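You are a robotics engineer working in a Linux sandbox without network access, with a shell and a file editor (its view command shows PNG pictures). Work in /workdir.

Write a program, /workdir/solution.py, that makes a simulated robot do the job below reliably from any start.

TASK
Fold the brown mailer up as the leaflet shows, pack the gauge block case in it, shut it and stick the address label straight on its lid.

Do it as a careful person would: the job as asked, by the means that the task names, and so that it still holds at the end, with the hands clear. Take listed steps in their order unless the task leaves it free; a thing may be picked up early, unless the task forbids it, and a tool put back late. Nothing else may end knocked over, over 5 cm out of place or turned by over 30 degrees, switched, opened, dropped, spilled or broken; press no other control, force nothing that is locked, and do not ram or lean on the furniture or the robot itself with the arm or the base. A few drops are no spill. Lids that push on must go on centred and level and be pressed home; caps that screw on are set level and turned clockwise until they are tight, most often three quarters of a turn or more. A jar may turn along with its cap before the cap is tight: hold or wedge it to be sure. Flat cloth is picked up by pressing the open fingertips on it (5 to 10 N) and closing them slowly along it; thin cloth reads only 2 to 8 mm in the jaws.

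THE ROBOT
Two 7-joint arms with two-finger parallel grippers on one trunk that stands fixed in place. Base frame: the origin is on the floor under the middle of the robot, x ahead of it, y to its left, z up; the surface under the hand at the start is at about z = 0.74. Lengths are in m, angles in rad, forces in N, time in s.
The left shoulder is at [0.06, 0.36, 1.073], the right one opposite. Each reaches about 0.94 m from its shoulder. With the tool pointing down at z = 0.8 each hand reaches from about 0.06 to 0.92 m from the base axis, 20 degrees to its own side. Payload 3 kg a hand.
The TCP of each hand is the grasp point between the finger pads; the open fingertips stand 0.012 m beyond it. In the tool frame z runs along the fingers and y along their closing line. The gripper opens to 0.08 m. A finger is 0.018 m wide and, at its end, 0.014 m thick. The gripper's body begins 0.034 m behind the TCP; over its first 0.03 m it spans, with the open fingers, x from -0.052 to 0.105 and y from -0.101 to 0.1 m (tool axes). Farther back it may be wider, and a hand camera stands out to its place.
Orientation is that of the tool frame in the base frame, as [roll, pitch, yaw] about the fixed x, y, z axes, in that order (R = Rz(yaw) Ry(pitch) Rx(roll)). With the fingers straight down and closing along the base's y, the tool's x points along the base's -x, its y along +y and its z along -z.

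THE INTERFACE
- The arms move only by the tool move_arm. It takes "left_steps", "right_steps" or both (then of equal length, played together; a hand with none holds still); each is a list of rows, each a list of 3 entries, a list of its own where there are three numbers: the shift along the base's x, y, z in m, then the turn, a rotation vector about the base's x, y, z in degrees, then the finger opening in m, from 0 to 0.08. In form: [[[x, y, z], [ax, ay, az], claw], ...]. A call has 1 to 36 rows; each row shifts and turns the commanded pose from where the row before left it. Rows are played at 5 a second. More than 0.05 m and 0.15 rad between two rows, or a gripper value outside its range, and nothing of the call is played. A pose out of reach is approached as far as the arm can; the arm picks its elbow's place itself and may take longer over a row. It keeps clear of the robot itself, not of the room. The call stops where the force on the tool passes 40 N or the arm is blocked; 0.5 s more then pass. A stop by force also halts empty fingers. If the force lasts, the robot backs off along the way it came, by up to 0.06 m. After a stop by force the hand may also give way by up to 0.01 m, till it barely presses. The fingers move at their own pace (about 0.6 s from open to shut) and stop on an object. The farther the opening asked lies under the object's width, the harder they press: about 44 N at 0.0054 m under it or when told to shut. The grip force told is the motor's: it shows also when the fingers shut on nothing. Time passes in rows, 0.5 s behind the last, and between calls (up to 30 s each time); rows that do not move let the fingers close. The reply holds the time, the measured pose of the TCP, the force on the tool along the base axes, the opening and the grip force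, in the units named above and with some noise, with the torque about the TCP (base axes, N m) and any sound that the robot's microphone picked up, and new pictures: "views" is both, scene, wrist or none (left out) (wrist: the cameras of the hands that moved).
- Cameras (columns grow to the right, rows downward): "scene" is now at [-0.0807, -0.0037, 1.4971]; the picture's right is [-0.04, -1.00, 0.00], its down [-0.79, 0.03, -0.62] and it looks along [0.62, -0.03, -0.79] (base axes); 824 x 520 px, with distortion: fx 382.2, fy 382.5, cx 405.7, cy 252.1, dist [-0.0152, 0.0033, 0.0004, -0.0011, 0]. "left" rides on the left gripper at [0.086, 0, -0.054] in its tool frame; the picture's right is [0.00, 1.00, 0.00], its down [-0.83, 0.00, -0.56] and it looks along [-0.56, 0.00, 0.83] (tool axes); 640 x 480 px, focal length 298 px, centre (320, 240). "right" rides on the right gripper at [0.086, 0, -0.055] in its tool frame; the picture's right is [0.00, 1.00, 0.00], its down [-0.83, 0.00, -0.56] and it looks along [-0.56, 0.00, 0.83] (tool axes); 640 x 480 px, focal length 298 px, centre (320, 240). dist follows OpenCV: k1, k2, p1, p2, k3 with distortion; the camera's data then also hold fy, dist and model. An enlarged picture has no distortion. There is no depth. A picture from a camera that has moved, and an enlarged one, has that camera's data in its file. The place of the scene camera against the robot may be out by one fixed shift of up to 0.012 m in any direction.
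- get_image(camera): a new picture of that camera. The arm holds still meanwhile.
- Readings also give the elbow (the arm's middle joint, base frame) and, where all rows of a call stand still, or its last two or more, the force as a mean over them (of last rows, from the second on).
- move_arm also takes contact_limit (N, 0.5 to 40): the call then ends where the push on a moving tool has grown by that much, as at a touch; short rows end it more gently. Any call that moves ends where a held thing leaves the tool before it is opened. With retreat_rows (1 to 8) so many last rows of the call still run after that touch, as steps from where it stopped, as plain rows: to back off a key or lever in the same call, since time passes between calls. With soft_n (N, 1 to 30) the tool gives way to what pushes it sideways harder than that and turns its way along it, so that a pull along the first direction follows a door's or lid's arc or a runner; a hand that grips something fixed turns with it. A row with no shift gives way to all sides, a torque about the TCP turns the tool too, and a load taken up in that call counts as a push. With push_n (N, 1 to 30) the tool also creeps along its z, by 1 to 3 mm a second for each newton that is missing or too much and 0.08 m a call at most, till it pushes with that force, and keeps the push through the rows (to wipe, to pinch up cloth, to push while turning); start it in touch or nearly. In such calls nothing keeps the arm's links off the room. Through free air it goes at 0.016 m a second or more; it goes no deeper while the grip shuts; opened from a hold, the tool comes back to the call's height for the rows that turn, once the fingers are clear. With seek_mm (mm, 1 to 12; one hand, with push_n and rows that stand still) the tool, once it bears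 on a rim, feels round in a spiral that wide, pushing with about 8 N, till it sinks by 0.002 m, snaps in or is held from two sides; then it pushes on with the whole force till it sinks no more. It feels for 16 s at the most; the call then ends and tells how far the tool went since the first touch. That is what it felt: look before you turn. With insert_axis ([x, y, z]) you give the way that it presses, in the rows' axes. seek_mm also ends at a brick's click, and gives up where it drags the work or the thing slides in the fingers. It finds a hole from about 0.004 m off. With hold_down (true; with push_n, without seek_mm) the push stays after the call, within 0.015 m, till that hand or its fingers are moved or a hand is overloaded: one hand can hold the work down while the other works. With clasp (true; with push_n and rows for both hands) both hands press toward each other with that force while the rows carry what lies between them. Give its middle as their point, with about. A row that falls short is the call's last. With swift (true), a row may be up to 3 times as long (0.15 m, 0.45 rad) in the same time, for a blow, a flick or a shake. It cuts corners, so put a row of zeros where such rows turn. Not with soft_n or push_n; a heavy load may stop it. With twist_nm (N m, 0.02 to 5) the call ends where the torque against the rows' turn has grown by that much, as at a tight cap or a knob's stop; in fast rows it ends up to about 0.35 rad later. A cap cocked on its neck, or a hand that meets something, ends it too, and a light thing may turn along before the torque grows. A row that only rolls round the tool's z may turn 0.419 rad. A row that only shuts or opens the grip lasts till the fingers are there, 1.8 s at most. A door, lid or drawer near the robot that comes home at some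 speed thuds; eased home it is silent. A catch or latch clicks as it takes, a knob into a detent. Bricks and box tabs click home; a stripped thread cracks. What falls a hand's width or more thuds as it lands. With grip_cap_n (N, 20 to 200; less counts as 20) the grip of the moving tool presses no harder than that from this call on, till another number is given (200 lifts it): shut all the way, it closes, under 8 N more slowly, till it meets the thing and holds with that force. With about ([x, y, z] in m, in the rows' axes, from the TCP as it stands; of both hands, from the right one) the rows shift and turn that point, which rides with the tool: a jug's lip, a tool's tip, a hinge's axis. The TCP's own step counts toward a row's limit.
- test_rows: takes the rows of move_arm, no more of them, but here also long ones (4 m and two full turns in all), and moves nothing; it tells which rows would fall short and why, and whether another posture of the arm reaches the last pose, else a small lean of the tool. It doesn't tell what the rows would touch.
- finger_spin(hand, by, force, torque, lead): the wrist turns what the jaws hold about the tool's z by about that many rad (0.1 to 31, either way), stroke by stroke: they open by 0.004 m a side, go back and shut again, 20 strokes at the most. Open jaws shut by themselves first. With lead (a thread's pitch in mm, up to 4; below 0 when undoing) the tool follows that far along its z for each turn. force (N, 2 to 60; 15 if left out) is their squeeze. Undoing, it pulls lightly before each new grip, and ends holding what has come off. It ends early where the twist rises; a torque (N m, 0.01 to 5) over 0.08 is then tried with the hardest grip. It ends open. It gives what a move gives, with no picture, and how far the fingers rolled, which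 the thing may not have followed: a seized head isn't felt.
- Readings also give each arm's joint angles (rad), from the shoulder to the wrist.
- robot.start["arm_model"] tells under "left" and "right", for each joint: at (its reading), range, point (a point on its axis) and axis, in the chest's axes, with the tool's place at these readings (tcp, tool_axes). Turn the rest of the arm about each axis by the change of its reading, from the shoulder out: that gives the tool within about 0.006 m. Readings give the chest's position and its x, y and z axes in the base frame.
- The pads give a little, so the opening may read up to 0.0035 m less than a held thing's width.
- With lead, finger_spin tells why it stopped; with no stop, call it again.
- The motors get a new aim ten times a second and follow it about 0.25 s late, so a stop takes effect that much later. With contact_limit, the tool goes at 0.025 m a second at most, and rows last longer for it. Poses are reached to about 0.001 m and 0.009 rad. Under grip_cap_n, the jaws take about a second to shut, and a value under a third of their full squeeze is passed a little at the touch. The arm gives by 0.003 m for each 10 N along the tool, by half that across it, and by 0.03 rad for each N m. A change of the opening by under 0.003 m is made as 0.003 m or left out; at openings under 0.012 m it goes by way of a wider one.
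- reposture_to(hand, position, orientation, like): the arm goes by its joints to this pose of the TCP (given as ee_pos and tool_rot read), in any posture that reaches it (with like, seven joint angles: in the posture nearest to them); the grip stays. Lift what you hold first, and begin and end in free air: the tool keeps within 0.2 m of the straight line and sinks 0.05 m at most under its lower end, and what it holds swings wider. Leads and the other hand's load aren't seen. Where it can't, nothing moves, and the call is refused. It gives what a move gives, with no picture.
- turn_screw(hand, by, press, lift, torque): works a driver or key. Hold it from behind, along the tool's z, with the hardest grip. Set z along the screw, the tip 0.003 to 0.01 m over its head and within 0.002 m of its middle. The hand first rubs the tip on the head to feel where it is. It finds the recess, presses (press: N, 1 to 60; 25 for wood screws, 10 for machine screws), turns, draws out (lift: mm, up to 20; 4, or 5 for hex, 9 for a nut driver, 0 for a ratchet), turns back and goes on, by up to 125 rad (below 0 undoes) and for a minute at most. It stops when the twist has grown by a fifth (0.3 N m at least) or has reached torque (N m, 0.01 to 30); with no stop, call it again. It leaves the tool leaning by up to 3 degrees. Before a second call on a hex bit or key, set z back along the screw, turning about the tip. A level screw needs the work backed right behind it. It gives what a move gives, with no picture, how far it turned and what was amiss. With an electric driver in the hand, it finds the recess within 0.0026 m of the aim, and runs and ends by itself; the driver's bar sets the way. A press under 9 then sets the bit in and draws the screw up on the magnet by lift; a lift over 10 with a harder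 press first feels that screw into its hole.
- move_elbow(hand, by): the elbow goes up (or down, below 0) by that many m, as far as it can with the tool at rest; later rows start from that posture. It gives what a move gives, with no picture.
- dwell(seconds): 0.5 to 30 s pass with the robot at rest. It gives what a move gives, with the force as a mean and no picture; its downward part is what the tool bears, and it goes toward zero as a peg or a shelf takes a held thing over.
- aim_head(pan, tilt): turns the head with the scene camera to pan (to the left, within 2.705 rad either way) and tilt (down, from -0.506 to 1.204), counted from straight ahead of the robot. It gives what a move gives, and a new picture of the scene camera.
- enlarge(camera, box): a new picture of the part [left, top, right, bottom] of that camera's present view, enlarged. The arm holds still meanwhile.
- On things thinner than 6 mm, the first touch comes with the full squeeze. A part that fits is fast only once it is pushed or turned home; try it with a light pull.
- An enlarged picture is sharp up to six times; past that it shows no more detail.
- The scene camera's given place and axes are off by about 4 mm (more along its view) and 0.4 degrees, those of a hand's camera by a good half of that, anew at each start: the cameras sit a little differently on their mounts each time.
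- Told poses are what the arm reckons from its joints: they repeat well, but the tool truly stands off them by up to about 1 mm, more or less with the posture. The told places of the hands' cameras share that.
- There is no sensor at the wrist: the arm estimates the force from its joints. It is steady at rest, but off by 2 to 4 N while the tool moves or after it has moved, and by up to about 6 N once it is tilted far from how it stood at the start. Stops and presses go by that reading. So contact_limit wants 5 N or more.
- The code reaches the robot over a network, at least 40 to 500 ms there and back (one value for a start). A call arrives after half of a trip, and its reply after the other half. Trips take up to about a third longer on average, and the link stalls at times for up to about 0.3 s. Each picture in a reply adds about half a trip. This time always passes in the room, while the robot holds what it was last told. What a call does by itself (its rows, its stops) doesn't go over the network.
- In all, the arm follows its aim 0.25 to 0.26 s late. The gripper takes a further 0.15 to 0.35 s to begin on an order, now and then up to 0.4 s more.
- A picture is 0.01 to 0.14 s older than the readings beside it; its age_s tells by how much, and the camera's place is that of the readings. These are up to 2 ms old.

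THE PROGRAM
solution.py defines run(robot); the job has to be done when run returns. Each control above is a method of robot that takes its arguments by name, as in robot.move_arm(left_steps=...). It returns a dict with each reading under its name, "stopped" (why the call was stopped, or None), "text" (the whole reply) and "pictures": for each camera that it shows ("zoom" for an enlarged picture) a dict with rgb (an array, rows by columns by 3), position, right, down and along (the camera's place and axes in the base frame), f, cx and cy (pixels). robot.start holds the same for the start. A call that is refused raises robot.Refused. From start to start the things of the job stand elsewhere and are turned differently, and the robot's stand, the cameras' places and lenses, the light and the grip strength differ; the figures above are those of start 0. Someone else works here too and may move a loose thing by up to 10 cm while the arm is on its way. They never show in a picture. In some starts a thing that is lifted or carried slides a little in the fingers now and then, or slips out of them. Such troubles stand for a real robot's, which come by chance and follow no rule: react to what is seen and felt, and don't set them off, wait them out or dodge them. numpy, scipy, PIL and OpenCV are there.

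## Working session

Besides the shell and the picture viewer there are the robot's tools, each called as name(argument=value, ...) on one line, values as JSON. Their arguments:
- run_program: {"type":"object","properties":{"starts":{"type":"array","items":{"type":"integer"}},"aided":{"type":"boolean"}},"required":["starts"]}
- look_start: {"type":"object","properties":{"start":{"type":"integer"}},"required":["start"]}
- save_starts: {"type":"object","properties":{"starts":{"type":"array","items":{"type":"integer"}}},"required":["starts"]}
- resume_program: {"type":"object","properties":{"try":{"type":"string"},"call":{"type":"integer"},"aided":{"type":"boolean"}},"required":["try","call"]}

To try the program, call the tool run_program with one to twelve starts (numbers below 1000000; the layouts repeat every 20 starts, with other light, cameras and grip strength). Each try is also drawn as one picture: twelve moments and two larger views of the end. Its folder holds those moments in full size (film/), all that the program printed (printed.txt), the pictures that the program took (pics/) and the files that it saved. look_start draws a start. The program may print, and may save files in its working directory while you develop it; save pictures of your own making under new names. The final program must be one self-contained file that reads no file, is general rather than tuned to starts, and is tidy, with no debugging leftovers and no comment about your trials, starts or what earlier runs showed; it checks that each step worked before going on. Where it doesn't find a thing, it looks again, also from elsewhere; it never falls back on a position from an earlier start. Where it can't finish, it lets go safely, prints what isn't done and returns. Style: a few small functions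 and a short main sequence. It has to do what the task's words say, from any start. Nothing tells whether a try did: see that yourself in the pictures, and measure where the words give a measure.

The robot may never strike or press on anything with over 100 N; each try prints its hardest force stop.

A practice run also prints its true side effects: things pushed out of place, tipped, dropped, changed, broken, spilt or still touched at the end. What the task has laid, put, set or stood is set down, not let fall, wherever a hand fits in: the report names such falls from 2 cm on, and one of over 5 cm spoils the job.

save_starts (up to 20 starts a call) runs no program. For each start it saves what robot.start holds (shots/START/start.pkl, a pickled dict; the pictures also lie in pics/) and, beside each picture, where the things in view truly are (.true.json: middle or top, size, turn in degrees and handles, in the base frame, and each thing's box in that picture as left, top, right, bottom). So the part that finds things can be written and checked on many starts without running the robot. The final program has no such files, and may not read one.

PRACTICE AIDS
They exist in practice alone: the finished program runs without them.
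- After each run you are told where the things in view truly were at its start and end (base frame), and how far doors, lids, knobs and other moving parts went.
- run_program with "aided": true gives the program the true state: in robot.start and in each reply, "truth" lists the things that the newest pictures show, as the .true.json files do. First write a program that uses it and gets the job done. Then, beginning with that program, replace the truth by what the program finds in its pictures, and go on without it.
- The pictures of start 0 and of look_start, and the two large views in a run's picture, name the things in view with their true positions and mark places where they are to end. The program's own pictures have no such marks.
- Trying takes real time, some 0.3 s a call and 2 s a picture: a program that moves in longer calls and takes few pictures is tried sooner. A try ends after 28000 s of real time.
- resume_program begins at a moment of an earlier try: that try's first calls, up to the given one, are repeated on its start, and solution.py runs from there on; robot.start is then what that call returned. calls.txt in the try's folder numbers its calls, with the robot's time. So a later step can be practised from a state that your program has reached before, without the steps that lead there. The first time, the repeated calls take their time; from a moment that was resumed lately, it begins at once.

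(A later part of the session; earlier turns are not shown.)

```bash
cd /workdir; cat src/30_eyes.py src/32_fit.py src/35_room.py
```

```text
# ---------------------------------------------------------------- seeing

def sample(image, pixels, outside=0.0):
    """The image's values at these places, interpolated."""
    flat = (pixels.reshape(-1, 2) - 0.5).astype(np.float32)
    rows = np.resize(flat, (len(flat) // 1000 + 1, 1000, 2))
    values = cv2.remap(image, rows, None, cv2.INTER_LINEAR, borderValue=outside)
    return values.reshape(-1)[:len(flat)].reshape(pixels.shape[:-1])


def ramp(value, low, high):
    return np.clip((value - low) / (high - low), 0, 1)


class View:
    """A picture, the camera that took it and what its colours look like."""

    def __init__(self, camera, picture, errors):
        self.camera, self.picture, self.errors = camera, picture, errors
        self.eye = to_mm(picture["position"])
        self.axes = np.array([picture["right"], picture["down"], picture["along"]])
        colour = np.log(cv2.GaussianBlur(picture["rgb"].astype(np.float32), (0, 0), 0.8) + 8)
        grey = (np.ptp(colour, axis=2) < 0.25) & (colour[..., 1] > np.percentile(colour[..., 1], 30))
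        red, green, blue = np.moveaxis(colour - np.median(colour[grey], axis=0), 2, 0)
        self.light, self.warm = green, red - blue
        self.card = ramp(self.warm, 0.2, 0.35) * ramp(red - green, 0.5, 0.4)
        self.maroon = ramp(red - green, 0.35, 0.5) * ramp(green - blue, -0.05, 0.05)
        self.yellow = ramp(green - blue, 0.1, 0.2) * ramp(green, -0.3, -0.1)
        self.dark, self.white = ramp(green, -0.5, -0.8), ramp(green, -0.4, -0.1) * ramp(self.warm, 0.25, 0.15)
        self.pale = blue - 0.5 * red
        slope = np.hypot(*np.gradient(green))
        self.edges = cv2.GaussianBlur(ramp(slope, 0.02, 0.08), (0, 0), 1.2)
        self.hidden = np.zeros(green.shape, np.float32)

    def project(self, points, error=None):
        """Pixels of these points; error is the camera's shift and turn on its mount."""
        error = self.errors[self.camera] if error is None else error
        axes = Rotation.from_rotvec(np.radians(error[3:])).as_matrix() @ self.axes
        rays = (points - self.eye) @ axes.T - error[:3]
        flat = rays[..., :2] / np.maximum(rays[..., 2:], 5)
        k1, k2 = self.picture.get("dist", (0, 0))[:2]
        radius = np.minimum((flat ** 2).sum(-1, keepdims=True), 4)
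        return flat * (1 + k1 * radius + k2 * radius ** 2) * self.picture["f"] + [self.picture["cx"], self.picture["cy"]]

    def cover(self, outlines):
        """Mask of the convex hulls of these sets of pixels."""
        mask = np.zeros(self.hidden.shape, np.float32)
        for pixels in outlines:
            corners = np.round((np.clip(pixels.reshape(-1, 2), -1e5, 1e5) - 0.5) * 8).astype(np.int32)
            cv2.fillConvexPoly(mask, cv2.convexHull(corners), 1.0, shift=3)
        return mask

    def contour(self, slabs):
        """Places on the silhouette of projected slabs: corner, next corner, face, pixel, outward normal."""
        corners = np.concatenate(slabs)
        starts = np.cumsum([0] + [len(s) for s in slabs])
        follower = np.concatenate([np.roll(np.arange(a, b), -1) for a, b in zip(starts, starts[1:])])
        edges = np.stack([corners[follower] - corners] * 2, 2)
        counts = np.minimum(np.linalg.norm(edges[:, 0, 0], axis=1) / 5, 40).astype(int)
        index = np.repeat(np.arange(len(corners)), counts)
        share = np.concatenate([(np.arange(n) + 1) / (n + 1) for n in counts])
        pixels = corners[index][:, :, None] + share[:, None, None, None] * edges[index]
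        normals = edges[index][..., ::-1] * [[1, -1], [-1, 1]]
        normals /= np.linalg.norm(normals, axis=-1, keepdims=True) + 1e-9
        outermost = ((pixels - pixels[:, ::-1]) * normals).sum(-1) >= 0
        bare = sample(self.cover(slabs), pixels + 2.5 * normals, 1.0) < 0.2
        at, face, side = np.nonzero(outermost & bare & (sample(self.hidden, pixels, 1.0) == 0))
        return index[at], follower[index[at]], face, pixels[at, face, side], normals[at, face, side]

    def edge_offsets(self, pixels, normals, reach, contrast):
        """How far out along each normal the contrast rises most; nan where there is no edge."""
        steps = np.arange(-reach - 1, reach + 1.1, 0.5)
        profile = sample(contrast, pixels[:, None] + steps[:, None] * normals[:, None], np.nan)
        rise = np.nan_to_num(profile[:, 4:] - profile[:, :-4])
        steps = steps[2:-2]
        best = np.argmax((rise * np.exp(-0.7 * (steps / reach) ** 2))[:, 1:-1], axis=1) + 1
        before, peak, after = (rise[np.arange(len(best)), best + k] for k in (-1, 0, 1))
        between = np.clip(0.25 * (after - before) / np.maximum(2 * peak - before - after, 1e-6), -0.5, 0.5)
        return np.where(peak > 0.06, steps[best] + between, np.nan)


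def match(views, predict, guess, spread, reaches=(8, 4, 2.5), contrast=lambda view: view.pale):
    """Adjusts guess until the silhouettes predict(guess), one per view, lie on the edges seen.

    Returns the result and the share of the silhouette that then lies on an edge.
    """
    values = guess = np.array(guess, float)
    for reach in reaches:
        seen = []
        for view, slabs in zip(views, predict(values)):
            first, second, face, pixels, normals = view.contour(slabs)
            offsets = view.edge_offsets(pixels, normals, reach, contrast(view))
            seen.append((first, second, face, pixels + offsets[:, None] * normals))

        def distances(values):
            parts = []
            for slabs, (first, second, face, pixels) in zip(predict(values), seen):
                corners = np.concatenate(slabs)
                edge, away = corners[second, face] - corners[first, face], pixels - corners[first, face]
                parts.append((edge[:, 0] * away[:, 1] - edge[:, 1] * away[:, 0]) / np.linalg.norm(edge, axis=1))
            return np.concatenate(parts)

        def misfit(step):
            off = np.nan_to_num(distances(guess + step * spread)) / (reach / 4)
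            return np.r_[0.5 * np.sign(off) * np.sqrt(np.log1p(off ** 2)), step]

        values = guess + least_squares(misfit, (values - guess) / spread, method="lm", diff_step=1e-4,
                                       xtol=1e-4, ftol=1e-4).x * spread
    close = np.abs(distances(values)) < 1.5
    return values, close.sum() / (len(close) + 10)


def search(views, marks, places, yaws):
    """The place and yaw at which the marks, (colour, points of the thing), best meet their colours."""
    best = (-1, None)
    for yaw in yaws:
        score = 0
        for colour, points in marks:
            spots = turn("z", yaw).apply(points) + np.c_[places, np.zeros(len(places))][:, None]
            for view in views:
                score += sample(getattr(view, colour), view.project(spots)).mean(1) / len(marks) / len(views)
        if score.max() > best[0]:
            best = score.max(), np.r_[places[score.argmax()], yaw]
    return best[1], best[0]


ROLLED = {"front ear": 89, "back ear": 89, "rim": 85, "liner": 95}


def placed(views, slabs, place):
    slabs = list(map(Frame(*place).point, slabs))
    return [np.split(view.project(np.concatenate(slabs)), np.cumsum([len(s) for s in slabs])[:-1]) for view in views]


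def agreement(views, place, folds):
    """How well a mailer at this place, with these folds, accounts for the card and the cut edges seen (mm)."""
    frame = Frame(*place)
    matrices, shifts = map(np.array, zip(*panel_poses(folds).values()))
    matrices, shifts = frame.R.as_matrix() @ matrices, frame.point(shifts)
    spots = (matrices[EDGE_PANELS] @ EDGE_SPOTS[..., None])[..., 0] + shifts[EDGE_PANELS]
    total = 0
    for view, outlines in zip(views, placed(views, mailer_shape(folds).values(), place)):
        eyes, flat = (view.eye - shifts)[:, None] @ matrices, (spots - shifts[:, None]) @ matrices
        share = (flat[..., 2] - CARD / 2) / (flat[..., 2] - eyes[..., 2])
        cells = np.int32((flat + share[..., None] * (eyes - flat))[..., :2].clip(-255, 255) + 256.5)
        screened = (BLANK_MAP[cells[..., 0], cells[..., 1]] == np.arange(len(PANELS))[:, None] + 1) & (share > 0.008)
        pixels = view.project(spots[~screened.any(0)])
        edges = ((sample(view.edges, pixels) - 0.3) * (1 - sample(view.hidden, pixels, 1.0))).sum()
        area = np.vdot(view.cover(outlines), (2 * view.card - 1) * (1 - view.hidden))
        total += 5 * edges + area * (np.linalg.norm(view.eye - frame.origin) / view.picture["f"]) ** 2 / 8
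    return total


def climb(score, values, steps, rounds=4):
    """Pattern search for the best score, with steps that halve from round to round."""
    values, steps = np.array(values, float), np.diag(np.array(steps, float))
    best = score(values)
    for _ in range(rounds):
        for step in [*steps] * 2:
            for way in (step, -step):
                while (better := score(values + way)) > best:
                    values, best = values + way, better
        steps /= 2
    return values, best


def card_marks(folds):
    spots = [(0.6 * s[:, 1] + 0.4 * s[:, 1].mean(0))[::max(1, len(s) // 4)] for s in mailer_shape(folds).values()]
    return [("card", np.concatenate(spots))]


def fit_place(views, place, folds):
    """The mailer's place, sought round this one."""
    found, _ = search(views, card_marks(folds), place[:2] + grid(*[sweep(-130, 130, 10)] * 2), place[2] + sweep(-42, 42, 6))
    return max((climb(lambda p: agreement(views, p, folds), start, [8, 8, 4], 3) for start in (place, found)), key=lambda fit: fit[1])


def outline_match(view, slabs):
    """By how much there is more card just inside the outline of these slabs than just outside (1 at best)."""
    cover = view.cover(map(view.project, slabs))
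    inner, outer = (cv2.morphologyEx(cover, how, np.ones((41, 41))) for how in (cv2.MORPH_ERODE, cv2.MORPH_DILATE))
    return np.subtract(*[np.average(view.card, weights=band * (1 - view.hidden) + 1e-9) for band in (cover - inner, outer - cover)])


def fit_mailer(views, place, folds, expected):
    """The mailer's place and folds after a step that should have brought about the expected folds.

    Also gives the share of its silhouette that lies on edges seen.
    """
    fits = []
    for share in (1, 0.6, 0) if expected else (1,):
        trial = {**folds, **{name: folds[name] + share * (angle - folds[name]) for name, angle in expected.items()}}
        spot, score = fit_place(views, place, trial)
        for name in expected:
            angles = sweep(-30 if "ear" in name else 0, 24 if name == "floor" else 120, 6)
            score, trial[name] = max((agreement(views, spot, {**trial, name: a}) - abs(a - trial[name]) / 2, a) for a in angles)
        fits.append((score, spot, trial))
    _, place, folds = max(fits, key=lambda fit: fit[0])
    locked = {f"{side} {part}": angle for side in HANDS.values() if folds[f"{side} wall"] > 75 for part, angle in ROLLED.items()}
    folds = {**folds, **locked}
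    names = [name for name in folds if name not in locked and (name in (*expected, "front", "back") or folds[name] > 15)]
    if 5 < folds["back"] < 40 and "floor" not in names:
        names.append("floor")
    guess = np.r_[place, [folds[name] for name in names]]

    def unpack(values):
        return values[:3], {**folds, **dict(zip(names, values[3:]))}

    def predict(values):
        place, folds = unpack(values)
        return placed(views, mailer_shape(folds).values(), place)

    values, _ = climb(lambda v: agreement(views, *unpack(v)) - 2 * np.abs(v - guess)[3:].sum(), guess, [2, 2, 1] + [4] * len(names), 3)
    values, share = match(views, predict, values, [3, 3, 1.5] + [1] * len(names), (5, 3))
    return *unpack(values), share


class Room:
    """The table's front edge and how high things stand on it."""

    CELL, CORNER, SIZE = 5, np.array([0, -750]), (200, 280)
    TALL, MARGINS = 170, (7, 19)  # the leaflet is widened by its white margins, which do not stand out

    def __init__(self, scene, known):
        """The heights leave out the known slabs."""
        self.edge, self.slant = self.front_edge(scene)
        things = (scene.light < -0.85) | (scene.card + scene.maroon > 0.6)
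        things &= cv2.dilate(scene.cover(map(scene.project, known)), np.ones((9, 9))) == 0
        things = cv2.morphologyEx(np.float32(things), cv2.MORPH_OPEN, np.ones((2, 2)))
        things = cv2.morphologyEx(things, cv2.MORPH_CLOSE, np.ones((int(scene.picture["f"] / 9),) * 2))
        cells = grid(*map(np.arange, self.SIZE)) * self.CELL + self.CORNER
        standing, heights = self.behind_edge(cells) > 25, np.zeros(len(cells))
        for z in range(0, 260, 10):
            standing &= sample(things, scene.project(np.c_[cells, np.full(len(cells), z)])) > 0.5
            heights += 10 * standing
        heights = heights.reshape(self.SIZE)
        self.heights = np.maximum(heights, cv2.dilate(heights * (heights > self.TALL), np.ones(self.MARGINS)))

    @staticmethod
    def front_edge(scene):
        """The farthest straight line at which the light steps up: its x at y = 0, and its change with y."""
        xs, ys, slants = np.arange(150.0, 520, 2), sweep(-500, 200, 8), sweep(-0.15, 0.15, 0.01)
        spots = grid(xs, slants, ys)
        light = sample(scene.light, scene.project(np.c_[spots[:, 0] + spots[:, 1] * spots[:, 2], spots[:, 2], 0 * spots[:, 0]]))
        light = light.reshape(len(xs), len(slants), len(ys))
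        rise = np.percentile(light[4:] - light[:-4], 40, axis=2)
        lines = np.flatnonzero(rise.max(1) > 0.06)
        if not len(lines):
            raise Trouble("the table's edge is not to be seen")
        rise[:max(lines[-1] - 5, 0)] = 0
        row, column = np.unravel_index(rise.argmax(), rise.shape)
        return xs[row + 2], slants[column]

    def behind_edge(self, points):
        return points[..., 0] - self.edge - self.slant * points[..., 1]

    def clearance(self, slabs):
        """A function telling how far points, placed by rows of (x, y, yaw), stay from the things and these slabs."""
        heights = np.float32(self.heights)
        for points in slabs:
            points = points.reshape(-1, 3)
            corners = np.int32(np.round((points[:, 1::-1] - self.CORNER[::-1]) / self.CELL))
            heights = np.maximum(heights, cv2.fillConvexPoly(0 * heights, cv2.convexHull(corners), points[:, 2].max()))
        levels = np.array([cv2.distanceTransform(np.uint8(heights <= z), cv2.DIST_L2, 3).clip(0, 20) -
                           cv2.distanceTransform(np.uint8(heights > z), cv2.DIST_L2, 3) for z in range(0, 280, 10)])

        def measure(points, places):
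            places = np.array(places, float)[..., None, :]
            spots = (points[:, 0] + 1j * points[:, 1]) * np.exp(1j * np.radians(places[..., 2]))
            row, column = (np.int32(np.round((part + places[..., k] - self.CORNER[k]) / self.CELL)).clip(0, self.SIZE[k] - 1)
                           for k, part in enumerate((spots.real, spots.imag)))
            return self.CELL * levels[np.int32((points[:, 2] - 5) // 10).clip(0, len(levels) - 1), row, column].min(-1)

        return measure


def underside(parts):
    """A thinned-out cloud of the lowest points of these convex parts."""
    parts = [part.reshape(-1, 3) for part in parts]
    points = np.concatenate([(share * part[:, None] + (1 - share) * part).reshape(-1, 3)
                             for part in parts for share in (0, 0.17, 0.33, 0.5)])
    points = points[np.argsort(points[:, 2])]
    return points[np.unique(np.round(points[:, :2] / 9), axis=0, return_index=True)[1]]


def hand_parts(poses):
    return [pose.R.apply(hull) + pose.p for pose in poses for hull in hand_hulls(pose.opening or 0)]
```

```bash
cd /workdir; cat src/40_fold.py src/45_job.py
```

```text
# ---------------------------------------------------------------- hand poses on the mailer

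def holding(x, y, R, opening, z=CARD):
    """The lowest edge of the fingertips on this spot."""
    return tip_at((x, y, z), R, opening, (-FINGER_WIDTH / 2 * np.sign(np.round(R.as_matrix()[2, 0], 2)), 0))


def on_flap(side):
    return holding(side * 160, 0, tool(mirror(side, 0), mirror(side, 0), 27), 60)


def arc(hinge, radius, angle):
    """Distance from the mailer's middle and height of a spot on a panel hinged to the floor."""
    return hinge + radius * np.cos(np.radians(angle)), CARD / 2 + radius * np.sin(np.radians(angle))


def at_front(distance, z, x):
    """The shut fingers' face toward the front wall."""
    return tip_at((x, -distance, z), tool(180), 0, (0, FINGER_THICKNESS))


def at_side(side, distance, z):
    """The inner of the open fingers with its face toward a side wall."""
    return tip_at((side * distance, -24, z), tool(270), 48, (0, side * (FINGER_THICKNESS + 24)))


def on_front(side, angle):
    """The open fingers astride the front wall, the hand leaning out to its side."""
    stand = turn("x", 90 - angle)
    return Pose(stand.apply([side * 52, 0, 36]) + [0, -52.5, CARD / 2], stand * tool(mirror(side, 0), mirror(side, 0), 28), 30)


def rocked(pose, angle):
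    """A pose on the mailer when that is rocked back by this angle."""
    hinge = np.array([0, 52.5, CARD / 2])
    return Pose(hinge + turn("x", -angle).apply(pose.p - hinge), turn("x", -angle) * pose.R, pose.opening)


def under_lid(angle):
    """The fingers' sides under the far edge of the lid, which rises with the back wall."""
    y, z = arc(52.5, 194.5, angle)
    pose = tip_at((10, y + 1, z), tool(90, 90, np.interp(angle, [30, 90], [0, 35])), 60, (-9.5, 0))
    return pose.backed(-np.interp(angle, [12, 20, 60, 98], [30, 30, 22, 18]))


def behind_back(angle, radius):
    y, z = arc(52.5, radius, angle)
    normal = turn("x", angle).apply(-UP)
    spot = np.array([np.interp(radius, [40, 170], [-15, 10]), y, z]) + CARD / 2 * normal
    return against(spot, normal, tool(90, 90, 35), 60).moved(z=-np.interp(angle, [110, 130, 156], [0, 1, 5]))


def outside_flap(side, hinge, end, angle, radius, z):
    """A spot on the outer face of an ear or wing that swings in from the front (end -1) or back, and its normal."""
    cos, sin = heading(angle)[:2]
    normal = np.array([side * sin, end * cos, 0])
    return np.array([side * (hinge[0] + radius * cos), end * (hinge[1] - radius * sin), z]) + CARD / 2 * normal, normal


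def at_ear(side, end, angle):
    """A finger on the outer face of an ear of the front (end -1) or back wall."""
    if end < 0:
        R = tool(mirror(side, 280), mirror(side, np.interp(angle, [-45, 30], [290, 340])), 20)
        return against(*outside_flap(side, (85, 52.5), end, angle, 37, 14), R)
    camera = mirror(side, np.interp(angle, [-30, 0, 45, 90, 130], [355, 330, 300, 285, 270]))
    return against(*outside_flap(side, (85, 52.5), end, angle, 34, 26), tool(camera, camera, 28), 80, side, 10)


def over_liner(side, angle):
    """The inner finger on the liner of an upright side wall, which has rolled in by this angle."""
    cos, sin = heading(angle)[:2]
    normal, rim = np.array([side * cos, 0, sin]), heading(min(angle, 90))
    radius = np.interp(angle, [15, 30, 60, 90, 115], [35, 34, 31, 35, 36])
    spot = np.array([side * (88 - 6.7 * rim[1] - radius * sin), -24, 50.7 + 6.7 * rim[0] + radius * cos])
    return against(spot + CARD / 2 * normal, normal, tool(270), 48, side)


def behind_side(side, angle, opening=80, lean=28):
    """The tip of the outer finger on the outer face of a side wall."""
    x, z = arc(88, 42, angle)
    return tip_at((side * (x + CARD / 2), -24, z), tool(270, mirror(side, 0), lean), opening, (0, -side * opening / 2))


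def astride_side(side, z, opening, twist=0):
    return Pose(np.array([side * 85.3, -24, z]), tool(270 - side * twist), opening)


def at_wing(side, angle):
    camera = mirror(side, np.interp(angle, [30, 150], [360, 335]))
    return against(*outside_flap(side, (77, 53.5), 1, angle, 33, 116), tool(camera, camera, 35), 0, 0, 12)


def on_tuck(side, y):
    return Pose(np.array([side * 10, y, 174.0]), tool(mirror(side, 0), mirror(side, 0), 28), 35)


def outside_lid(lid, radius, tuck=None):
    """A spot on the outer face of the lid, or of its tuck flap, and its normal."""
    spot, swing = np.array([0, 52.5, 50.2]), turn("x", lid)
    if tuck is not None:
        spot, swing = spot + swing.apply([0, 0, 101.7]), turn("x", lid + tuck)
    return spot + swing.apply([0, CARD / 2, radius]), swing.apply([0, 1, 0])


def over_tuck(angle):
    """The fingertips pressing on the tuck flap's edge, so that it keels over."""
    spot, normal = outside_lid(4 * min(angle / 20, 1), 43.5, angle)
    pose = tip_at(spot - CARD / 2 * normal + [10, 0, 0], tool(270, 270, np.interp(angle, [50, 128], [0, 42])))
    return pose.backed(np.interp(angle, [0, 70], [0.5, 1.4]) - np.interp(angle, [0, 15, 50, 90], [4, 6, 4, 1.5]))


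def behind_lid(angle, gap=0, opening=80):
    """One finger behind the back wall, so that the mailer cannot slide away, and the other one on the lid."""
    R = level = tool(90, 90, np.interp(angle, [0, 45], [38, 16]))
    touches = (np.array([0, 52.5 + CARD / 2, 43]), np.array([0, 1, 0])), outside_lid(angle, np.interp(angle, [0, 45], [34, 36]))
    for _ in range(3):
        low, high = (spot + (gap + standoff(normal, R)) * normal for spot, normal in touches)
        across = (high - low) / (opening + FINGER_THICKNESS)
        across[0] = np.sqrt(1 - across @ across)
        R = Rotation.align_vectors([across], [[1, 0, 0]])[0] * level
    return tip_at((5, *(low + high)[1:] / 2), R, opening)


def before_tuck(lid, angle, gap=0):
    spot, normal = outside_lid(lid, 34, angle)
    return tip_at(spot + gap * normal, tool(270, 270, 28), 40, (np.interp(lid + angle, [108, 128], [9, -9]), 0))


# ---------------------------------------------------------------- keeping track of things

ANYWHERE = grid(sweep(220, 900, 12), sweep(-500, 450, 12))
Thing = namedtuple("Thing", "name slabs marks contrast")
GAUGE_CASE = Thing("gauge block case", [CASE], [
    ("maroon", grid([-58, -46, 46, 58], [-17, 0, 17], [24])),
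    ("yellow", grid([-26, -13, 0, 13, 26], [-9, 9], [24]))], lambda view: view.light)
WAITING_LABEL = Thing("address label", [LABEL], [
    ("white", grid([-25, 25], [-33, -16, 0, 16, 33], [FEEDER_TOP])),
    ("dark", np.r_[grid([-48, -38, 38, 48], [0, 20, 40], [FEEDER_TOP]), grid([-40, 0, 40], [48, 68, 88], [FEEDER_TOP])])],
    lambda view: -view.light)
STUCK_LABEL = Thing("address label", [LABEL + [0, 0, LID_TOP - FEEDER_TOP]], [
    ("white", grid([-25, 25], [-33, -16, 0, 16, 33], [LID_TOP])),
    ("card", grid([-38, 38], [-30, 0, 30], [LID_TOP]))], lambda view: view.warm)


def find(thing, views, places=ANYWHERE, yaws=np.arange(-180, 180, 7.5), slack=1):
    """Where the thing stands; its colours are sought in the first view, its edges in all."""
    place, _ = search(views[:1], thing.marks, places, yaws)
    place, score = search(views[:1], thing.marks, place[:2] + grid(*[sweep(-15, 15, 3)] * 2), place[2] + sweep(-8, 8, 2))
    place, share = match(views, partial(placed, views, thing.slabs), place, [10, 10, 8], (8 * slack, 6, 3), thing.contrast)
    if score < 0.7 or share < 0.3 / slack:
        raise Trouble(f"the {thing.name} is not to be seen")
    return Frame(*place)


def find_near(thing, views, place, reach=24):
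    return find(thing, views, place[:2] + grid(*[sweep(-reach, reach, 6)] * 2), place[2] + sweep(-20, 20, 5))


class Job:
    """What is known of the table, the mailer, the case and the label."""

    def __init__(self, robot):
        self.link = Link(robot)
        self.hands = self.link.hands
        self.errors = {camera: np.zeros(6) for camera in ("scene", *HANDS.values())}
        self.folds = dict.fromkeys(PANELS, 0.0)
        self.box = self.case = self.label = self.room = self.scene = self.lay_label = None
        self.shunned, self.doubted = [], {}

    def shape(self):
        return mailer_shape(self.folds)

    def mailer(self):
        return Thing("mailer", list(self.shape().values()), card_marks(self.folds), lambda view: view.pale)

    def prepare(self, paths, out=0):
        make_room(self, list(paths.items()))
        self.take_up(paths, out)

    def take_up(self, paths, out=0):
        """Brings these hands over the starts of their paths, and any other hand out of the way."""
        for hand in set(self.hands.values()) - set(paths):
            hand.park()
        for hand, path in paths.items():
            hand.prepare(self.box, path, out)
        hand, path = next(iter(paths.items()))
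        self.approach(hand, path[0])

    def approach(self, hand, pose):
        """Brings the hand near this pose and makes sure that the mailer still stands where it stood."""
        hand.descend(pose.raised(min(pose.p[2] + 40, HOVER)))
        self.confirm(self.view(hand.name))

    def confirm(self, view):
        if outline_match(view, map(self.box.point, self.shape().values())) < 0.6:
            self.doubt("mailer", self.box)

    def recognise(self, thing, frame, hand):
        """Makes sure with this hand's camera that a small thing still stands where it was found."""
        views = [self.view(hand.name)]
        place, share = match(views, partial(placed, views, thing.slabs), frame.place, [3, 3, 2], (10, 6, 3), thing.contrast)
        if share < 0.3 or np.abs((place - frame.place) / [7, 7, 4]).max() > 1:
            self.doubt(thing.name, frame)

    def doubt(self, name, frame):
        """Takes a thing for moved, unless it was doubted at this very place before and found there again."""
        if np.abs(frame.origin - self.doubted.get(name, np.inf)).max() > 3:
            self.doubted[name] = frame.origin
            raise Trouble(f"the {name} seems to have been moved")

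    def view(self, camera):
        view = View(camera, self.link.call("get_image", camera=camera)["pictures"][camera], self.errors)
        parts = [part for hand in self.hands.values() for part in hand_parts([hand.measured()])[:2 if hand.name == camera else 6]]
        if camera != "scene":
            ahead = [part for part in parts if ((part - view.eye) @ view.axes[2]).min() > 20]
            view.hidden = cv2.dilate(view.cover(map(view.project, ahead)), np.ones((15, 15)))
        return view

    def zoom(self, centre, radius):
        """The scene camera's enlarged picture of a ball round this centre."""
        size = np.array(self.scene.light.shape[::-1])
        half = size / size[1] * min(self.scene.picture["f"] * radius / np.linalg.norm(centre - self.scene.eye), size[1] / 2)
        middle = np.clip(self.scene.project(centre), half, size - half)
        reply = self.link.call("enlarge", camera="scene", box=np.r_[middle - half, middle + half].astype(int).tolist())
        return View("scene", reply["pictures"]["zoom"], self.errors)

    def stand_back(self):
        for hand in self.hands.values():
            hand.rise()
        for hand in self.hands.values():
            hand.park()

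    def watch(self, hand):
        x, y, _ = self.box.point([0, 30, 0])
        hand.park(np.clip(x, 400, 700), -hand.side * np.clip(200 - hand.side * y, -60, 520))

    def views(self):
        for hand in self.hands.values():
            hand.rise()
        for hand in self.hands.values():
            self.watch(hand)
        return [self.zoom(self.box.point([0, 40, 50]), 220), *map(self.view, HANDS.values())]

    def survey(self, pan, tilt):
        """Finds everything, and measures on the flat blank how the cameras truly sit."""
        self.stand_back()
        self.link.call("aim_head", pan=pan, tilt=tilt)
        self.scene = self.view("scene")
        self.box = find(self.mailer(), [self.scene])
        middle = self.box.point([0, 50, 0])
        views = [self.zoom(middle, 220)]
        for side, hand in self.hands.items():
            for camera in (180, -90 * side, -10 * side):
                hand.prepare(Frame(), [Pose(middle + 90 * heading(camera) + 320 * UP, tool(camera), 80)])
                views.append(self.view(hand.name))
            hand.park()
        self.calibrate(views)
        self.case, self.label = self.locate(GAUGE_CASE), self.locate(WAITING_LABEL)
        self.room = Room(self.scene, [*map(self.box.point, self.mailer().slabs), *self.loose()])

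    def calibrate(self, views):
        slabs, cameras = self.mailer().slabs, list(self.errors)

        def predict(values):
            errors = dict(zip(cameras, values[3:].reshape(-1, 6)))
            return [[view.project(Frame(*values[:3]).point(s), errors[view.camera]) for s in slabs] for view in views]

        guess = np.r_[self.box.place, np.zeros(18)]
        spread = np.r_[20, 20, 5, np.repeat([8, 0.4, 2, 0.25, 2, 0.25], 3)]
        values, share = match(views, predict, guess, spread, (24, 12, 6, 3))
        if share < 0.7:
            raise Trouble("the pictures of the blank do not agree")
        self.box = Frame(*values[:3])
        self.errors.update(zip(cameras, values[3:].reshape(-1, 6)))

    def locate(self, thing, places=ANYWHERE):
        """Finds a small thing in an enlarged view of the scene camera, or else with the hands' cameras."""
        self.stand_back()
        self.scene = self.view("scene")
        rough, _ = search([self.scene], thing.marks, places, np.arange(-180, 180, 10))
        with suppress(Trouble):
            return find_near(thing, [self.zoom(np.r_[rough[:2], thing.slabs[0][0, 1, 2]], 170)], rough)
        for x, hand in product((450, 620), self.hands.values()):
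            with suppress(Trouble):
                self.stand_back()
                hand.park(x, -330 * hand.side)
                return find(thing, [self.view(hand.name)], places)
        raise Trouble(f"the {thing.name} is not to be seen")

    def loose(self):
        return [self.case.point(CASE), self.label.point(FEEDER), self.label.point(LABEL * [1.4, 1.3, 1])]

    def look(self, expected={}):
        """Measures the mailer's place and folds; seeks it all over the table if it is not where it was."""
        for _ in range(4):
            place, folds, share = fit_mailer(self.views(), self.box.place, self.folds, expected)
            if share > 0.55 and np.linalg.norm(place - self.box.place) < 50:
                self.box, self.folds = Frame(*place), folds
                return
            if share < 0.55:
                self.stand_back()
                swing = 180 if self.folds["front"] < 15 else 60
                place, _ = search([self.view("scene")], card_marks(self.folds), ANYWHERE, self.box.yaw + sweep(-swing, swing, 7.5))
            self.box = Frame(*place)
        raise Trouble("the mailer is not to be seen in the shape it should have")
```

```bash
cd /workdir; cat src/50_steps.py src/55_place.py
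```

```text
# ---------------------------------------------------------------- folding

SETTING_TIME = 6


def raise_front(job):
    """The left hand lifts the front wall by friction on its edge while the right one holds the blank."""
    holder, hand = job.hands[RIGHT], job.hands[LEFT]
    hold, start = holding(45, 56, tool(0, 0, 27), 80), at_front(106, 0, -24)
    lift = [at_front(*np.add(arc(52.5, np.interp(a, [25, 45, 90], [44, 45, 46]), a), (0, 0.45)), -24) for a in sweep(4, 92, 4)]
    job.prepare({holder: [hold], hand: [start, *lift]}, out=40)
    holder.press(hold, 25, (0, -8))
    table = hand.feel_table(start)
    hand.go(at_front(106, table + 1.3, -24), at_front(101, table + 1.3, -24), at_front(96.5, table + 2, -24), step=1)
    hand.go(*lift)
    hand.go(*lift[-3:-10:-2], at_front(95, 36, -24), at_front(100, 60, -24), step=8)


def crease_front(job, top=156):
    holder, hand = job.hands[RIGHT], job.hands[LEFT]
    hold = holding(55, 88, tool(0, 0, 27), 80)
    push = [at_front(*arc(52.5, 38, a), -30) for a in sweep(job.folds["front"], top, 4)]
    start = push[0].moved(y=-16)
    job.prepare({holder: [hold], hand: [start, *push]}, out=40)
    holder.press(hold, 20, (0, -3))
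    hand.descend(start)
    hand.go(*push, step=10)
    job.link.wait(SETTING_TIME)
    hand.go(*[at_front(*arc(52.5, 38, a), -30) for a in sweep(top - 4, 72, 8)], at_front(70, 80, -30), step=10)


def crack_back(job):
    """Tips the floor up against the held back wall, so that wall and lid stay off the table."""
    holder, hand = job.hands[RIGHT], job.hands[LEFT]
    hold, grip = holding(62, 74, tool(90, 60, 14), 0), on_front(LEFT, job.folds["front"])
    first, tipped = rocked(grip, job.folds["floor"]), partial(rocked, grip.moved(z=-1).opened(0))
    job.prepare({hand: [first.backed(60), first, tipped(0), tipped(42)], holder: [hold]}, out=40)
    hand.pinch(first, 1)
    hand.go(tipped(0), step=4)
    holder.press(hold, 22)
    hand.go(*map(tipped, sweep(2, 42, 2)))
    job.link.wait(4)
    hand.go(*map(tipped, sweep(39, 24, 3)))
    holder.go(hold.moved(18, 26, 45), hold.moved(48, 96, 125), step=20)
    hand.go(*map(tipped, sweep(21, 0, 3)))
    hand.let_go(1.5)


def crease_back(job, top=154):
    holder, hand = job.hands[LEFT], job.hands[RIGHT]
    lift = [under_lid(a) for a in sweep(job.folds["back"] - 6, 98, 3)]
    slide = [behind_back(100, r) for r in sweep(172, 38, 8)]
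    push = [behind_back(a, 38) for a in sweep(103, top, 3)]
    job.prepare({holder: [on_flap(LEFT)], hand: [lift[0].moved(y=4), *lift, *slide, *push]})
    holder.press(on_flap(LEFT), 20)
    hand.descend(lift[0].moved(y=4))
    hand.go(*lift, *slide, *push)
    job.link.wait(SETTING_TIME)
    hand.go(*[behind_back(a, 38) for a in sweep(top - 4, 75, 5)])
    hand.go(hand.here._replace(p=np.array([-15, 120, 55])), hand.here._replace(p=np.array([0, 150, 230])), step=15)


def overbend(hand, pose_at, start, top, rest):
    """Folds a flap well past square, lets the crease set and eases off."""
    hand.reach(pose_at(start))
    hand.go(*map(pose_at, sweep(start, top, 6)[1:]))
    hand.link.wait(SETTING_TIME)
    hand.go(*map(pose_at, sweep(top - 8, rest, 8)))


def fold_ear(job, side, end):
    holder, hand, pose_at = job.hands[-side], job.hands[side], partial(at_ear, side, end)
    start, top = -32 if end > 0 else -48, 154
    job.prepare({holder: [on_flap(-side)], hand: [pose_at(start).backed(60), *map(pose_at, sweep(start, top, 6))]})
    holder.press(on_flap(-side), 20)
    overbend(hand, pose_at, start, top, 80)
    hand.go(hand.here.moved(z=70), step=20)


def roll_side(job, side):
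    """Curls the liner, raises the side wall round the ears, rolls the liner over them and seats its tabs."""
    holder, hand, at = job.hands[-side], job.hands[side], partial(at_side, side)
    wall, rim, liner = (job.folds[f"{hand.name} {part}"] for part in ("wall", "rim", "liner"))
    grip, curled = on_front(-side, job.folds["front"]), rim + liner > 70
    if curled:
        roll = [behind_side(side, a) for a in sweep(max(wall - 22, 15), 91, 4)]
        roll += [behind_side(side, 91, w) for w in sweep(80, 48, 8)] + [behind_side(side, 91, 48, a) for a in sweep(28, 0, 2)]
        first = roll[0].backed(60)
    else:
        roll = [at(*arc(88, np.interp(a, [54, 110], [83, 76]), a)) for a in sweep(58, 110, 4)]
        roll += [over_liner(side, a) for a in sweep(60, 115, 5)]
        first = at(200, 0)
    close = [astride_side(side, np.interp(w, [24, 48], [36, roll[-1].p[2]]), w).moved(x=side * (4.7 - w / 2))
             for w in sweep(44, 24, 4) for _ in range(3)]
    job.prepare({holder: [grip.backed(60), grip], hand: [first, *roll, *close]}, out=40)
    holder.pinch(grip, 2)
    if curled:
        hand.reach(roll[0])
    else:
        lift_side(hand)
    job.link.clicks = 0
    hand.go(*roll)
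    hand.go(*close, yielding=True)
    seat_tabs(hand)
    holder.let_go(1.5)


def lift_side(hand):
    """Curls the liner up by friction on its edge, gets a finger under it and lifts the whole flap."""
    at = partial(at_side, hand.side)
    curl = [at(*np.add(arc(141, 49, a), (0, 0.45))) for a in sweep(4, 72, 4)]
    uncurl = [at(*arc(141, np.interp(a, [24, 68], [60, 50]), a)) for a in sweep(64, 24, 8)]
    lift = [at(*np.add(arc(88, np.interp(a, [18, 40], [101, 97]), a), (1, -17))) for a in (*sweep(20, 40, 2), *sweep(44, 60, 4))]
    table = hand.feel_table(at(200, 0))
    hand.go(at(200, table + 1.3), at(195, table + 1.3), at(190.5, table + 1.9), step=1)
    hand.go(*curl, *uncurl, at(198, 14))
    hand.go(at(188, 14), *lift[:11], step=4)
    hand.go(*lift[11:])


def seat_tabs(hand):
    """Squeezes the rolled wall and presses its rim down with the palm until both tabs click into the floor."""
    at, go, link = partial(astride_side, hand.side), partial(hand.go, yielding=True), hand.link
    go(at(24, 24), *[at(24, 16)] * 3, *[at(24, 10)] * 3, step=3)
    free = hand.force()[2]
    for push in (24, 26, 28, 30, 30, 30):
        with suppress(Trouble):
            z = 17
            for _ in range(4):
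                go(at(z, 10), step=1)
                missing = push - (hand.force()[2] - free)
                if missing < 2 or link.clicks >= 2:
                    break
                z -= min(0.25 * missing, 4)
            if link.clicks >= 2:
                break
            go(*[at(z, 0)] * 5, grip_cap_n=20)
            go(*[at(z, 0, twist) for twist in (2, 4, 2, 0, -2, -4, -2, 0)])
            go(at(z - 0.4, 0, 1), at(z - 0.6, 13, 1), at(z - 0.8, 13, 0.5), at(z - 1, 13), at(z - 0.5, 13), at(z, 13))
    go(at(24, 13), step=3, grip_cap_n=200)
    go(*[at(24, 20 if link.clicks >= 2 else 60)] * 3)
    go(hand.here.raised(90), step=15)


def fold_wing(job, side, top=162):
    holder, hand = job.hands[-side], job.hands[side]
    grip = on_tuck(-side, job.shape()["tuck"][..., 1].mean())
    path = [at_wing(side, a) for a in sweep(-24, top, 12)]
    job.prepare({holder: [grip.backed(60), grip], hand: [path[0].backed(60), *path]}, out=70)
    holder.pinch(grip, 2.5)
    overbend(hand, partial(at_wing, side), -24, top, 78)
    hand.go(hand.here.backed(60), hand.here.backed(60).moved(side * 100, 0, 100), step=20)
    holder.let_go(1.5)
    holder.go(holder.here.moved(-side * 100, 0, 30))


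def closing_paths(job):
    """Roughly where the hands go to fold the tuck flap and shut the lid."""
    left, right = job.hands.values()
    return [(right, [over_tuck(0).backed(60), *map(over_tuck, sweep(0, 108, 18))]),
            (left, [behind_lid(0, 5).backed(60), *map(behind_lid, sweep(0, 97, 20))]),
            (right, [before_tuck(2, 66, 5).backed(60), before_tuck(2, 110), before_tuck(63, 112)])]


def fold_tuck(job, top=108):
    """Once this flap is folded the mailer cannot be carried, so it is first put where it can also be shut."""
    hand = job.hands[RIGHT]
    path = [over_tuck(a) for a in (*sweep(0, 39, 3), *sweep(43, top, 4))]
    make_room(job, closing_paths(job), round_feeder(job))
    job.take_up({hand: [path[0].backed(60), *path]})
    hand.reach(path[0].backed(8))
    hand.go(path[0], step=2)
    hand.go(*path)
    job.link.wait(SETTING_TIME)
    hand.go(*map(over_tuck, sweep(top - 8, 64, 8)))


def shut_lid(job, bend=112):
    """The left hand swings the lid down while the right one keeps the tuck flap behind the front wall."""
    (hand, guide), lid, tuck = job.hands.values(), max(job.folds["lid"], 0), job.folds["tuck"]
    home = [behind_lid(a) for a in sweep(75, 98, 1)]
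    if lid > 62 and tuck > 85:
        job.prepare({hand: [behind_lid(lid, 8).backed(60), *home]})
        hand.reach(behind_lid(lid, 8))
    else:
        lid = min(lid, 53)
        angles = sweep(lid + 3, 74, 1.5)
        swing, first = [behind_lid(a) for a in angles], before_tuck(lid + 2, tuck + 3, 5)
        tucking = [before_tuck(min(a - 2, 63), np.interp(a, [68, 74], [bend, 103])) for a in angles]
        job.prepare({hand: [behind_lid(lid, 5).backed(60), *swing, *home], guide: [first.backed(60), *tucking]})
        hand.reach(behind_lid(lid, 5))
        guide.reach(first)
        job.link.play({hand: swing[:1], guide: [before_tuck(lid + 2, a) for a in sweep(tuck + 3, bend, 4)]})
        job.link.play({hand: swing, guide: tucking})
        guide.go(guide.here.moved(0, -30, 20), step=10)
    hand.go(*home)
    job.link.wait(SETTING_TIME)
    hand.go(*map(behind_lid, sweep(95, 70, 3)), behind_lid(70, 10))
# ---------------------------------------------------------------- making room

def thinned(path, count=12):
    return [path[int(round(i))] for i in np.linspace(0, len(path) - 1, min(count, len(path)))]


def handiness(hand, path, clearance):
    """How easily the hand follows a path in the base frame and how clear of things it stays (1 is ample)."""
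    path = thinned(path)
    gap = clearance(underside(hand_parts(path)), [0, 0, 0])
    return min(hand.postures([Frame().place], [path[0].raised(HOVER), *path], 1)[1][0], 1, 0.3 + gap / 35)


def handiest(options, clearance):
    """The best of these (hand, path), and its handiness."""
    merits = [handiness(*option, clearance) for option in options]
    return *options[np.argmax(merits)], max(merits)


def route(job, points, goal):
    """Frames by which the mailer, with these points, gets to the goal without brushing anything or tipping off."""
    first, last = job.box.place, goal.copy()
    last[2] = first[2] + (last[2] - first[2] + 180) % 360 - 180
    spots = (first[:2] + last[:2]) / 2 + grid(sweep(-120, 120, 20), sweep(-140, 140, 20))
    routes = np.array([[first, [*spot, np.interp(early, [0, 1], [first[2], end])],
                        [*spot, np.interp(late, [0, 1], [first[2], end])], [*last[:2], end]]
                       for spot in spots for early, late in ((0, 0), (0, 0.5), (0, 1), (0.5, 0.5), (0.5, 1), (1, 1))
                       for end in (last[2], last[2] - 360 * np.sign(last[2] - first[2])) if abs(end - first[2]) < 225])
    legs, clearance, gaps = np.diff(routes, axis=1), job.room.clearance(job.loose()), []
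    for share in sweep(0.07, 1, 0.07):
        places = routes[:, :3] + share * legs
        middles = places[..., :2] + 50 * np.moveaxis(heading(places[..., 2] + 90)[:2], 0, -1)
        footing = np.minimum(job.room.behind_edge(places), job.room.behind_edge(middles)) - 35
        gaps.append(np.minimum(clearance(points, places), 2 * footing))
    cost = (np.minimum(np.concatenate(gaps, 1) - 25, 0) ** 2).mean(1) + np.linalg.norm(legs, axis=2).sum(1) / 10
    best = routes[cost.argmin()]
    return [Frame(*a + share * (b - a)) for a, b in zip(best, best[1:]) if np.any(a != b)
            for share in sweep(0, 1, 1 / np.max(np.abs(b - a) / [8, 8, 2.5]))[1:]]


def in_nook(nook, camera, gap=0):
    """The shut fingers at table level in an inner corner of the flat blank's outline."""
    half = np.abs(tool(camera).apply([FINGER_WIDTH / 2, FINGER_THICKNESS, 0])[:2])
    return tip_at((*nook + np.sign(nook) * (half + gap), 0), tool(camera))


def cage(job, frames):
    """The best paths for two hands that hold the flat blank by opposite corners through these frames, and their merit."""
    clearance, best = job.room.clearance(job.loose()), (None, -np.inf)
    for far, side, order in product(((134.3, 54.3), (73, 197.8)), HANDS, (1, -1)):
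        nooks = np.array([(-134.3, -54.3), far])[::order] * [side, 1]
        if min(frame.R.apply([*nooks[0] - nooks[1], 0])[1] for frame in frames) < 60:
            continue
        picks = [handiest([(hand, [frames[0].pose(in_nook(nook, camera, 8)),
                                   *[frame.pose(in_nook(nook, camera, 1)) for frame in frames],
                                   frames[-1].pose(in_nook(nook, camera, 5))]) for camera in (0, 90, 180, 270)], clearance)
                 for hand, nook in zip(job.hands.values(), nooks)]
        best = max(best, ({hand: path for hand, path, _ in picks}, min(pick[2] for pick in picks)), key=lambda pair: pair[1])
    return best


def slide_blank(job, frames):
    """Slides the flat blank along as many of these frames as the hands can manage in one go."""
    for swing in (95, 65, 40, 20):
        frames = [frame for frame in frames if abs(frame.yaw - job.box.yaw) < swing]
        paths, merit = cage(job, [job.box, *frames])
        if merit > 0.45:
            break
    for hand, path in paths.items():
        hand.prepare(Frame(), thinned(path))
    job.approach(hand, path[0])
    for hand, path in paths.items():
        table = max(hand.feel_table(path[0]), 0)
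        paths[hand] = [pose.moved(z=table + 1.2) for pose in path]
        hand.go(paths[hand][0], step=1)
    job.link.play({hand: path[1:2] for hand, path in paths.items()}, 2)
    job.link.play({hand: path[1:] for hand, path in paths.items()})
    job.box = frames[-1]


CARRYING_TRAY = Pose(np.array([-35, -53, 40.0]), tool(180, 0, 20), 30)


def carry_tray(job, frames):
    """The left hand takes the mailer along by its front wall."""
    hand, grip = job.hands[LEFT], rocked(CARRYING_TRAY, job.folds["floor"])
    grip = job.box.pose(grip.moved(y=-40 * heading(job.folds["front"])[0]))
    path = [frame.pose(CARRYING_TRAY.moved(z=6).opened(0)) for frame in (job.box, *frames)]
    job.hands[RIGHT].park()
    hand.prepare(Frame(), [grip, *thinned(path)])
    job.approach(hand, grip.backed(60))
    hand.pinch(grip, 0)
    hand.go(*path, step=15)
    hand.go(hand.here.moved(z=-5.5), step=2)
    hand.let_go(0)
    job.box = frames[-1]


def better_site(job, paths, keep_off):
    """A place for the mailer where these (hand, path) are easier and clearer of things, if that is called for."""
    points = underside([part for _, path in paths for part in hand_parts(thinned(path, 40))] + job.mailer().slabs)
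    paths = [(hand, thinned(path)) for hand, path in paths]
    room, tray_room = job.room.clearance(job.loose()), job.room.clearance(keep_off)

    def ease(places):
        return np.min([hand.postures(places, [path[0].raised(HOVER), *path], 1)[1] for hand, path in paths], 0).clip(-1, 1)

    def merit(places, ease):
        gap = np.minimum(room(points, places), tray_room(underside(job.mailer().slabs), places))
        askew = np.abs((places[:, 2] + 270) % 360 - 180)
        novelty = [np.abs((places - place) / [50, 50, 16]).max(1) - 0.5 for place in job.shunned]
        return np.min([ease, 0.3 + np.minimum(gap, 25) / 35, (job.room.behind_edge(places) - 45) / 30, (38 - askew) / 20, *novelty], 0)

    def sites(fineness):
        return grid(job.room.edge + np.linspace(65, 305, 5 * fineness), np.linspace(-240, 160, 5 * fineness),
                    np.linspace(-114, -66, 3 * fineness))

    here = job.box.place[None]
    now = merit(here, ease(here))[0]
    if now > 0.55:
        return None
    places = sites(5)
    bother = np.abs(places - [*here[0, :2], -90]) @ [3e-4, 3e-4, 2e-3]
    likely = np.argsort(bother - merit(places, ndimage.zoom(ease(sites(1)).reshape(5, 5, 3), 5, order=1).ravel()))[:120:4]
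    places, merits = places[likely], merit(places[likely], ease(places[likely]))
    best = np.argmax(merits - bother[likely])
    return places[best] if merits[best] > now + 0.12 else None


def make_room(job, paths, keep_off=()):
    """Moves the mailer to where these hand paths have room, if it can be moved as it is."""
    flat = max(job.folds.values()) < 15
    tray = 60 < job.folds["front"] < 110 and max(job.folds["lid"], job.folds["tuck"]) < 15
    for _ in range(6):
        goal = better_site(job, paths, keep_off) if flat or tray else None
        if goal is None:
            return
        points = underside(job.mailer().slabs + ([] if flat else hand_parts([CARRYING_TRAY])))
        (slide_blank if flat else carry_tray)(job, route(job, points, goal))
        job.look()
```

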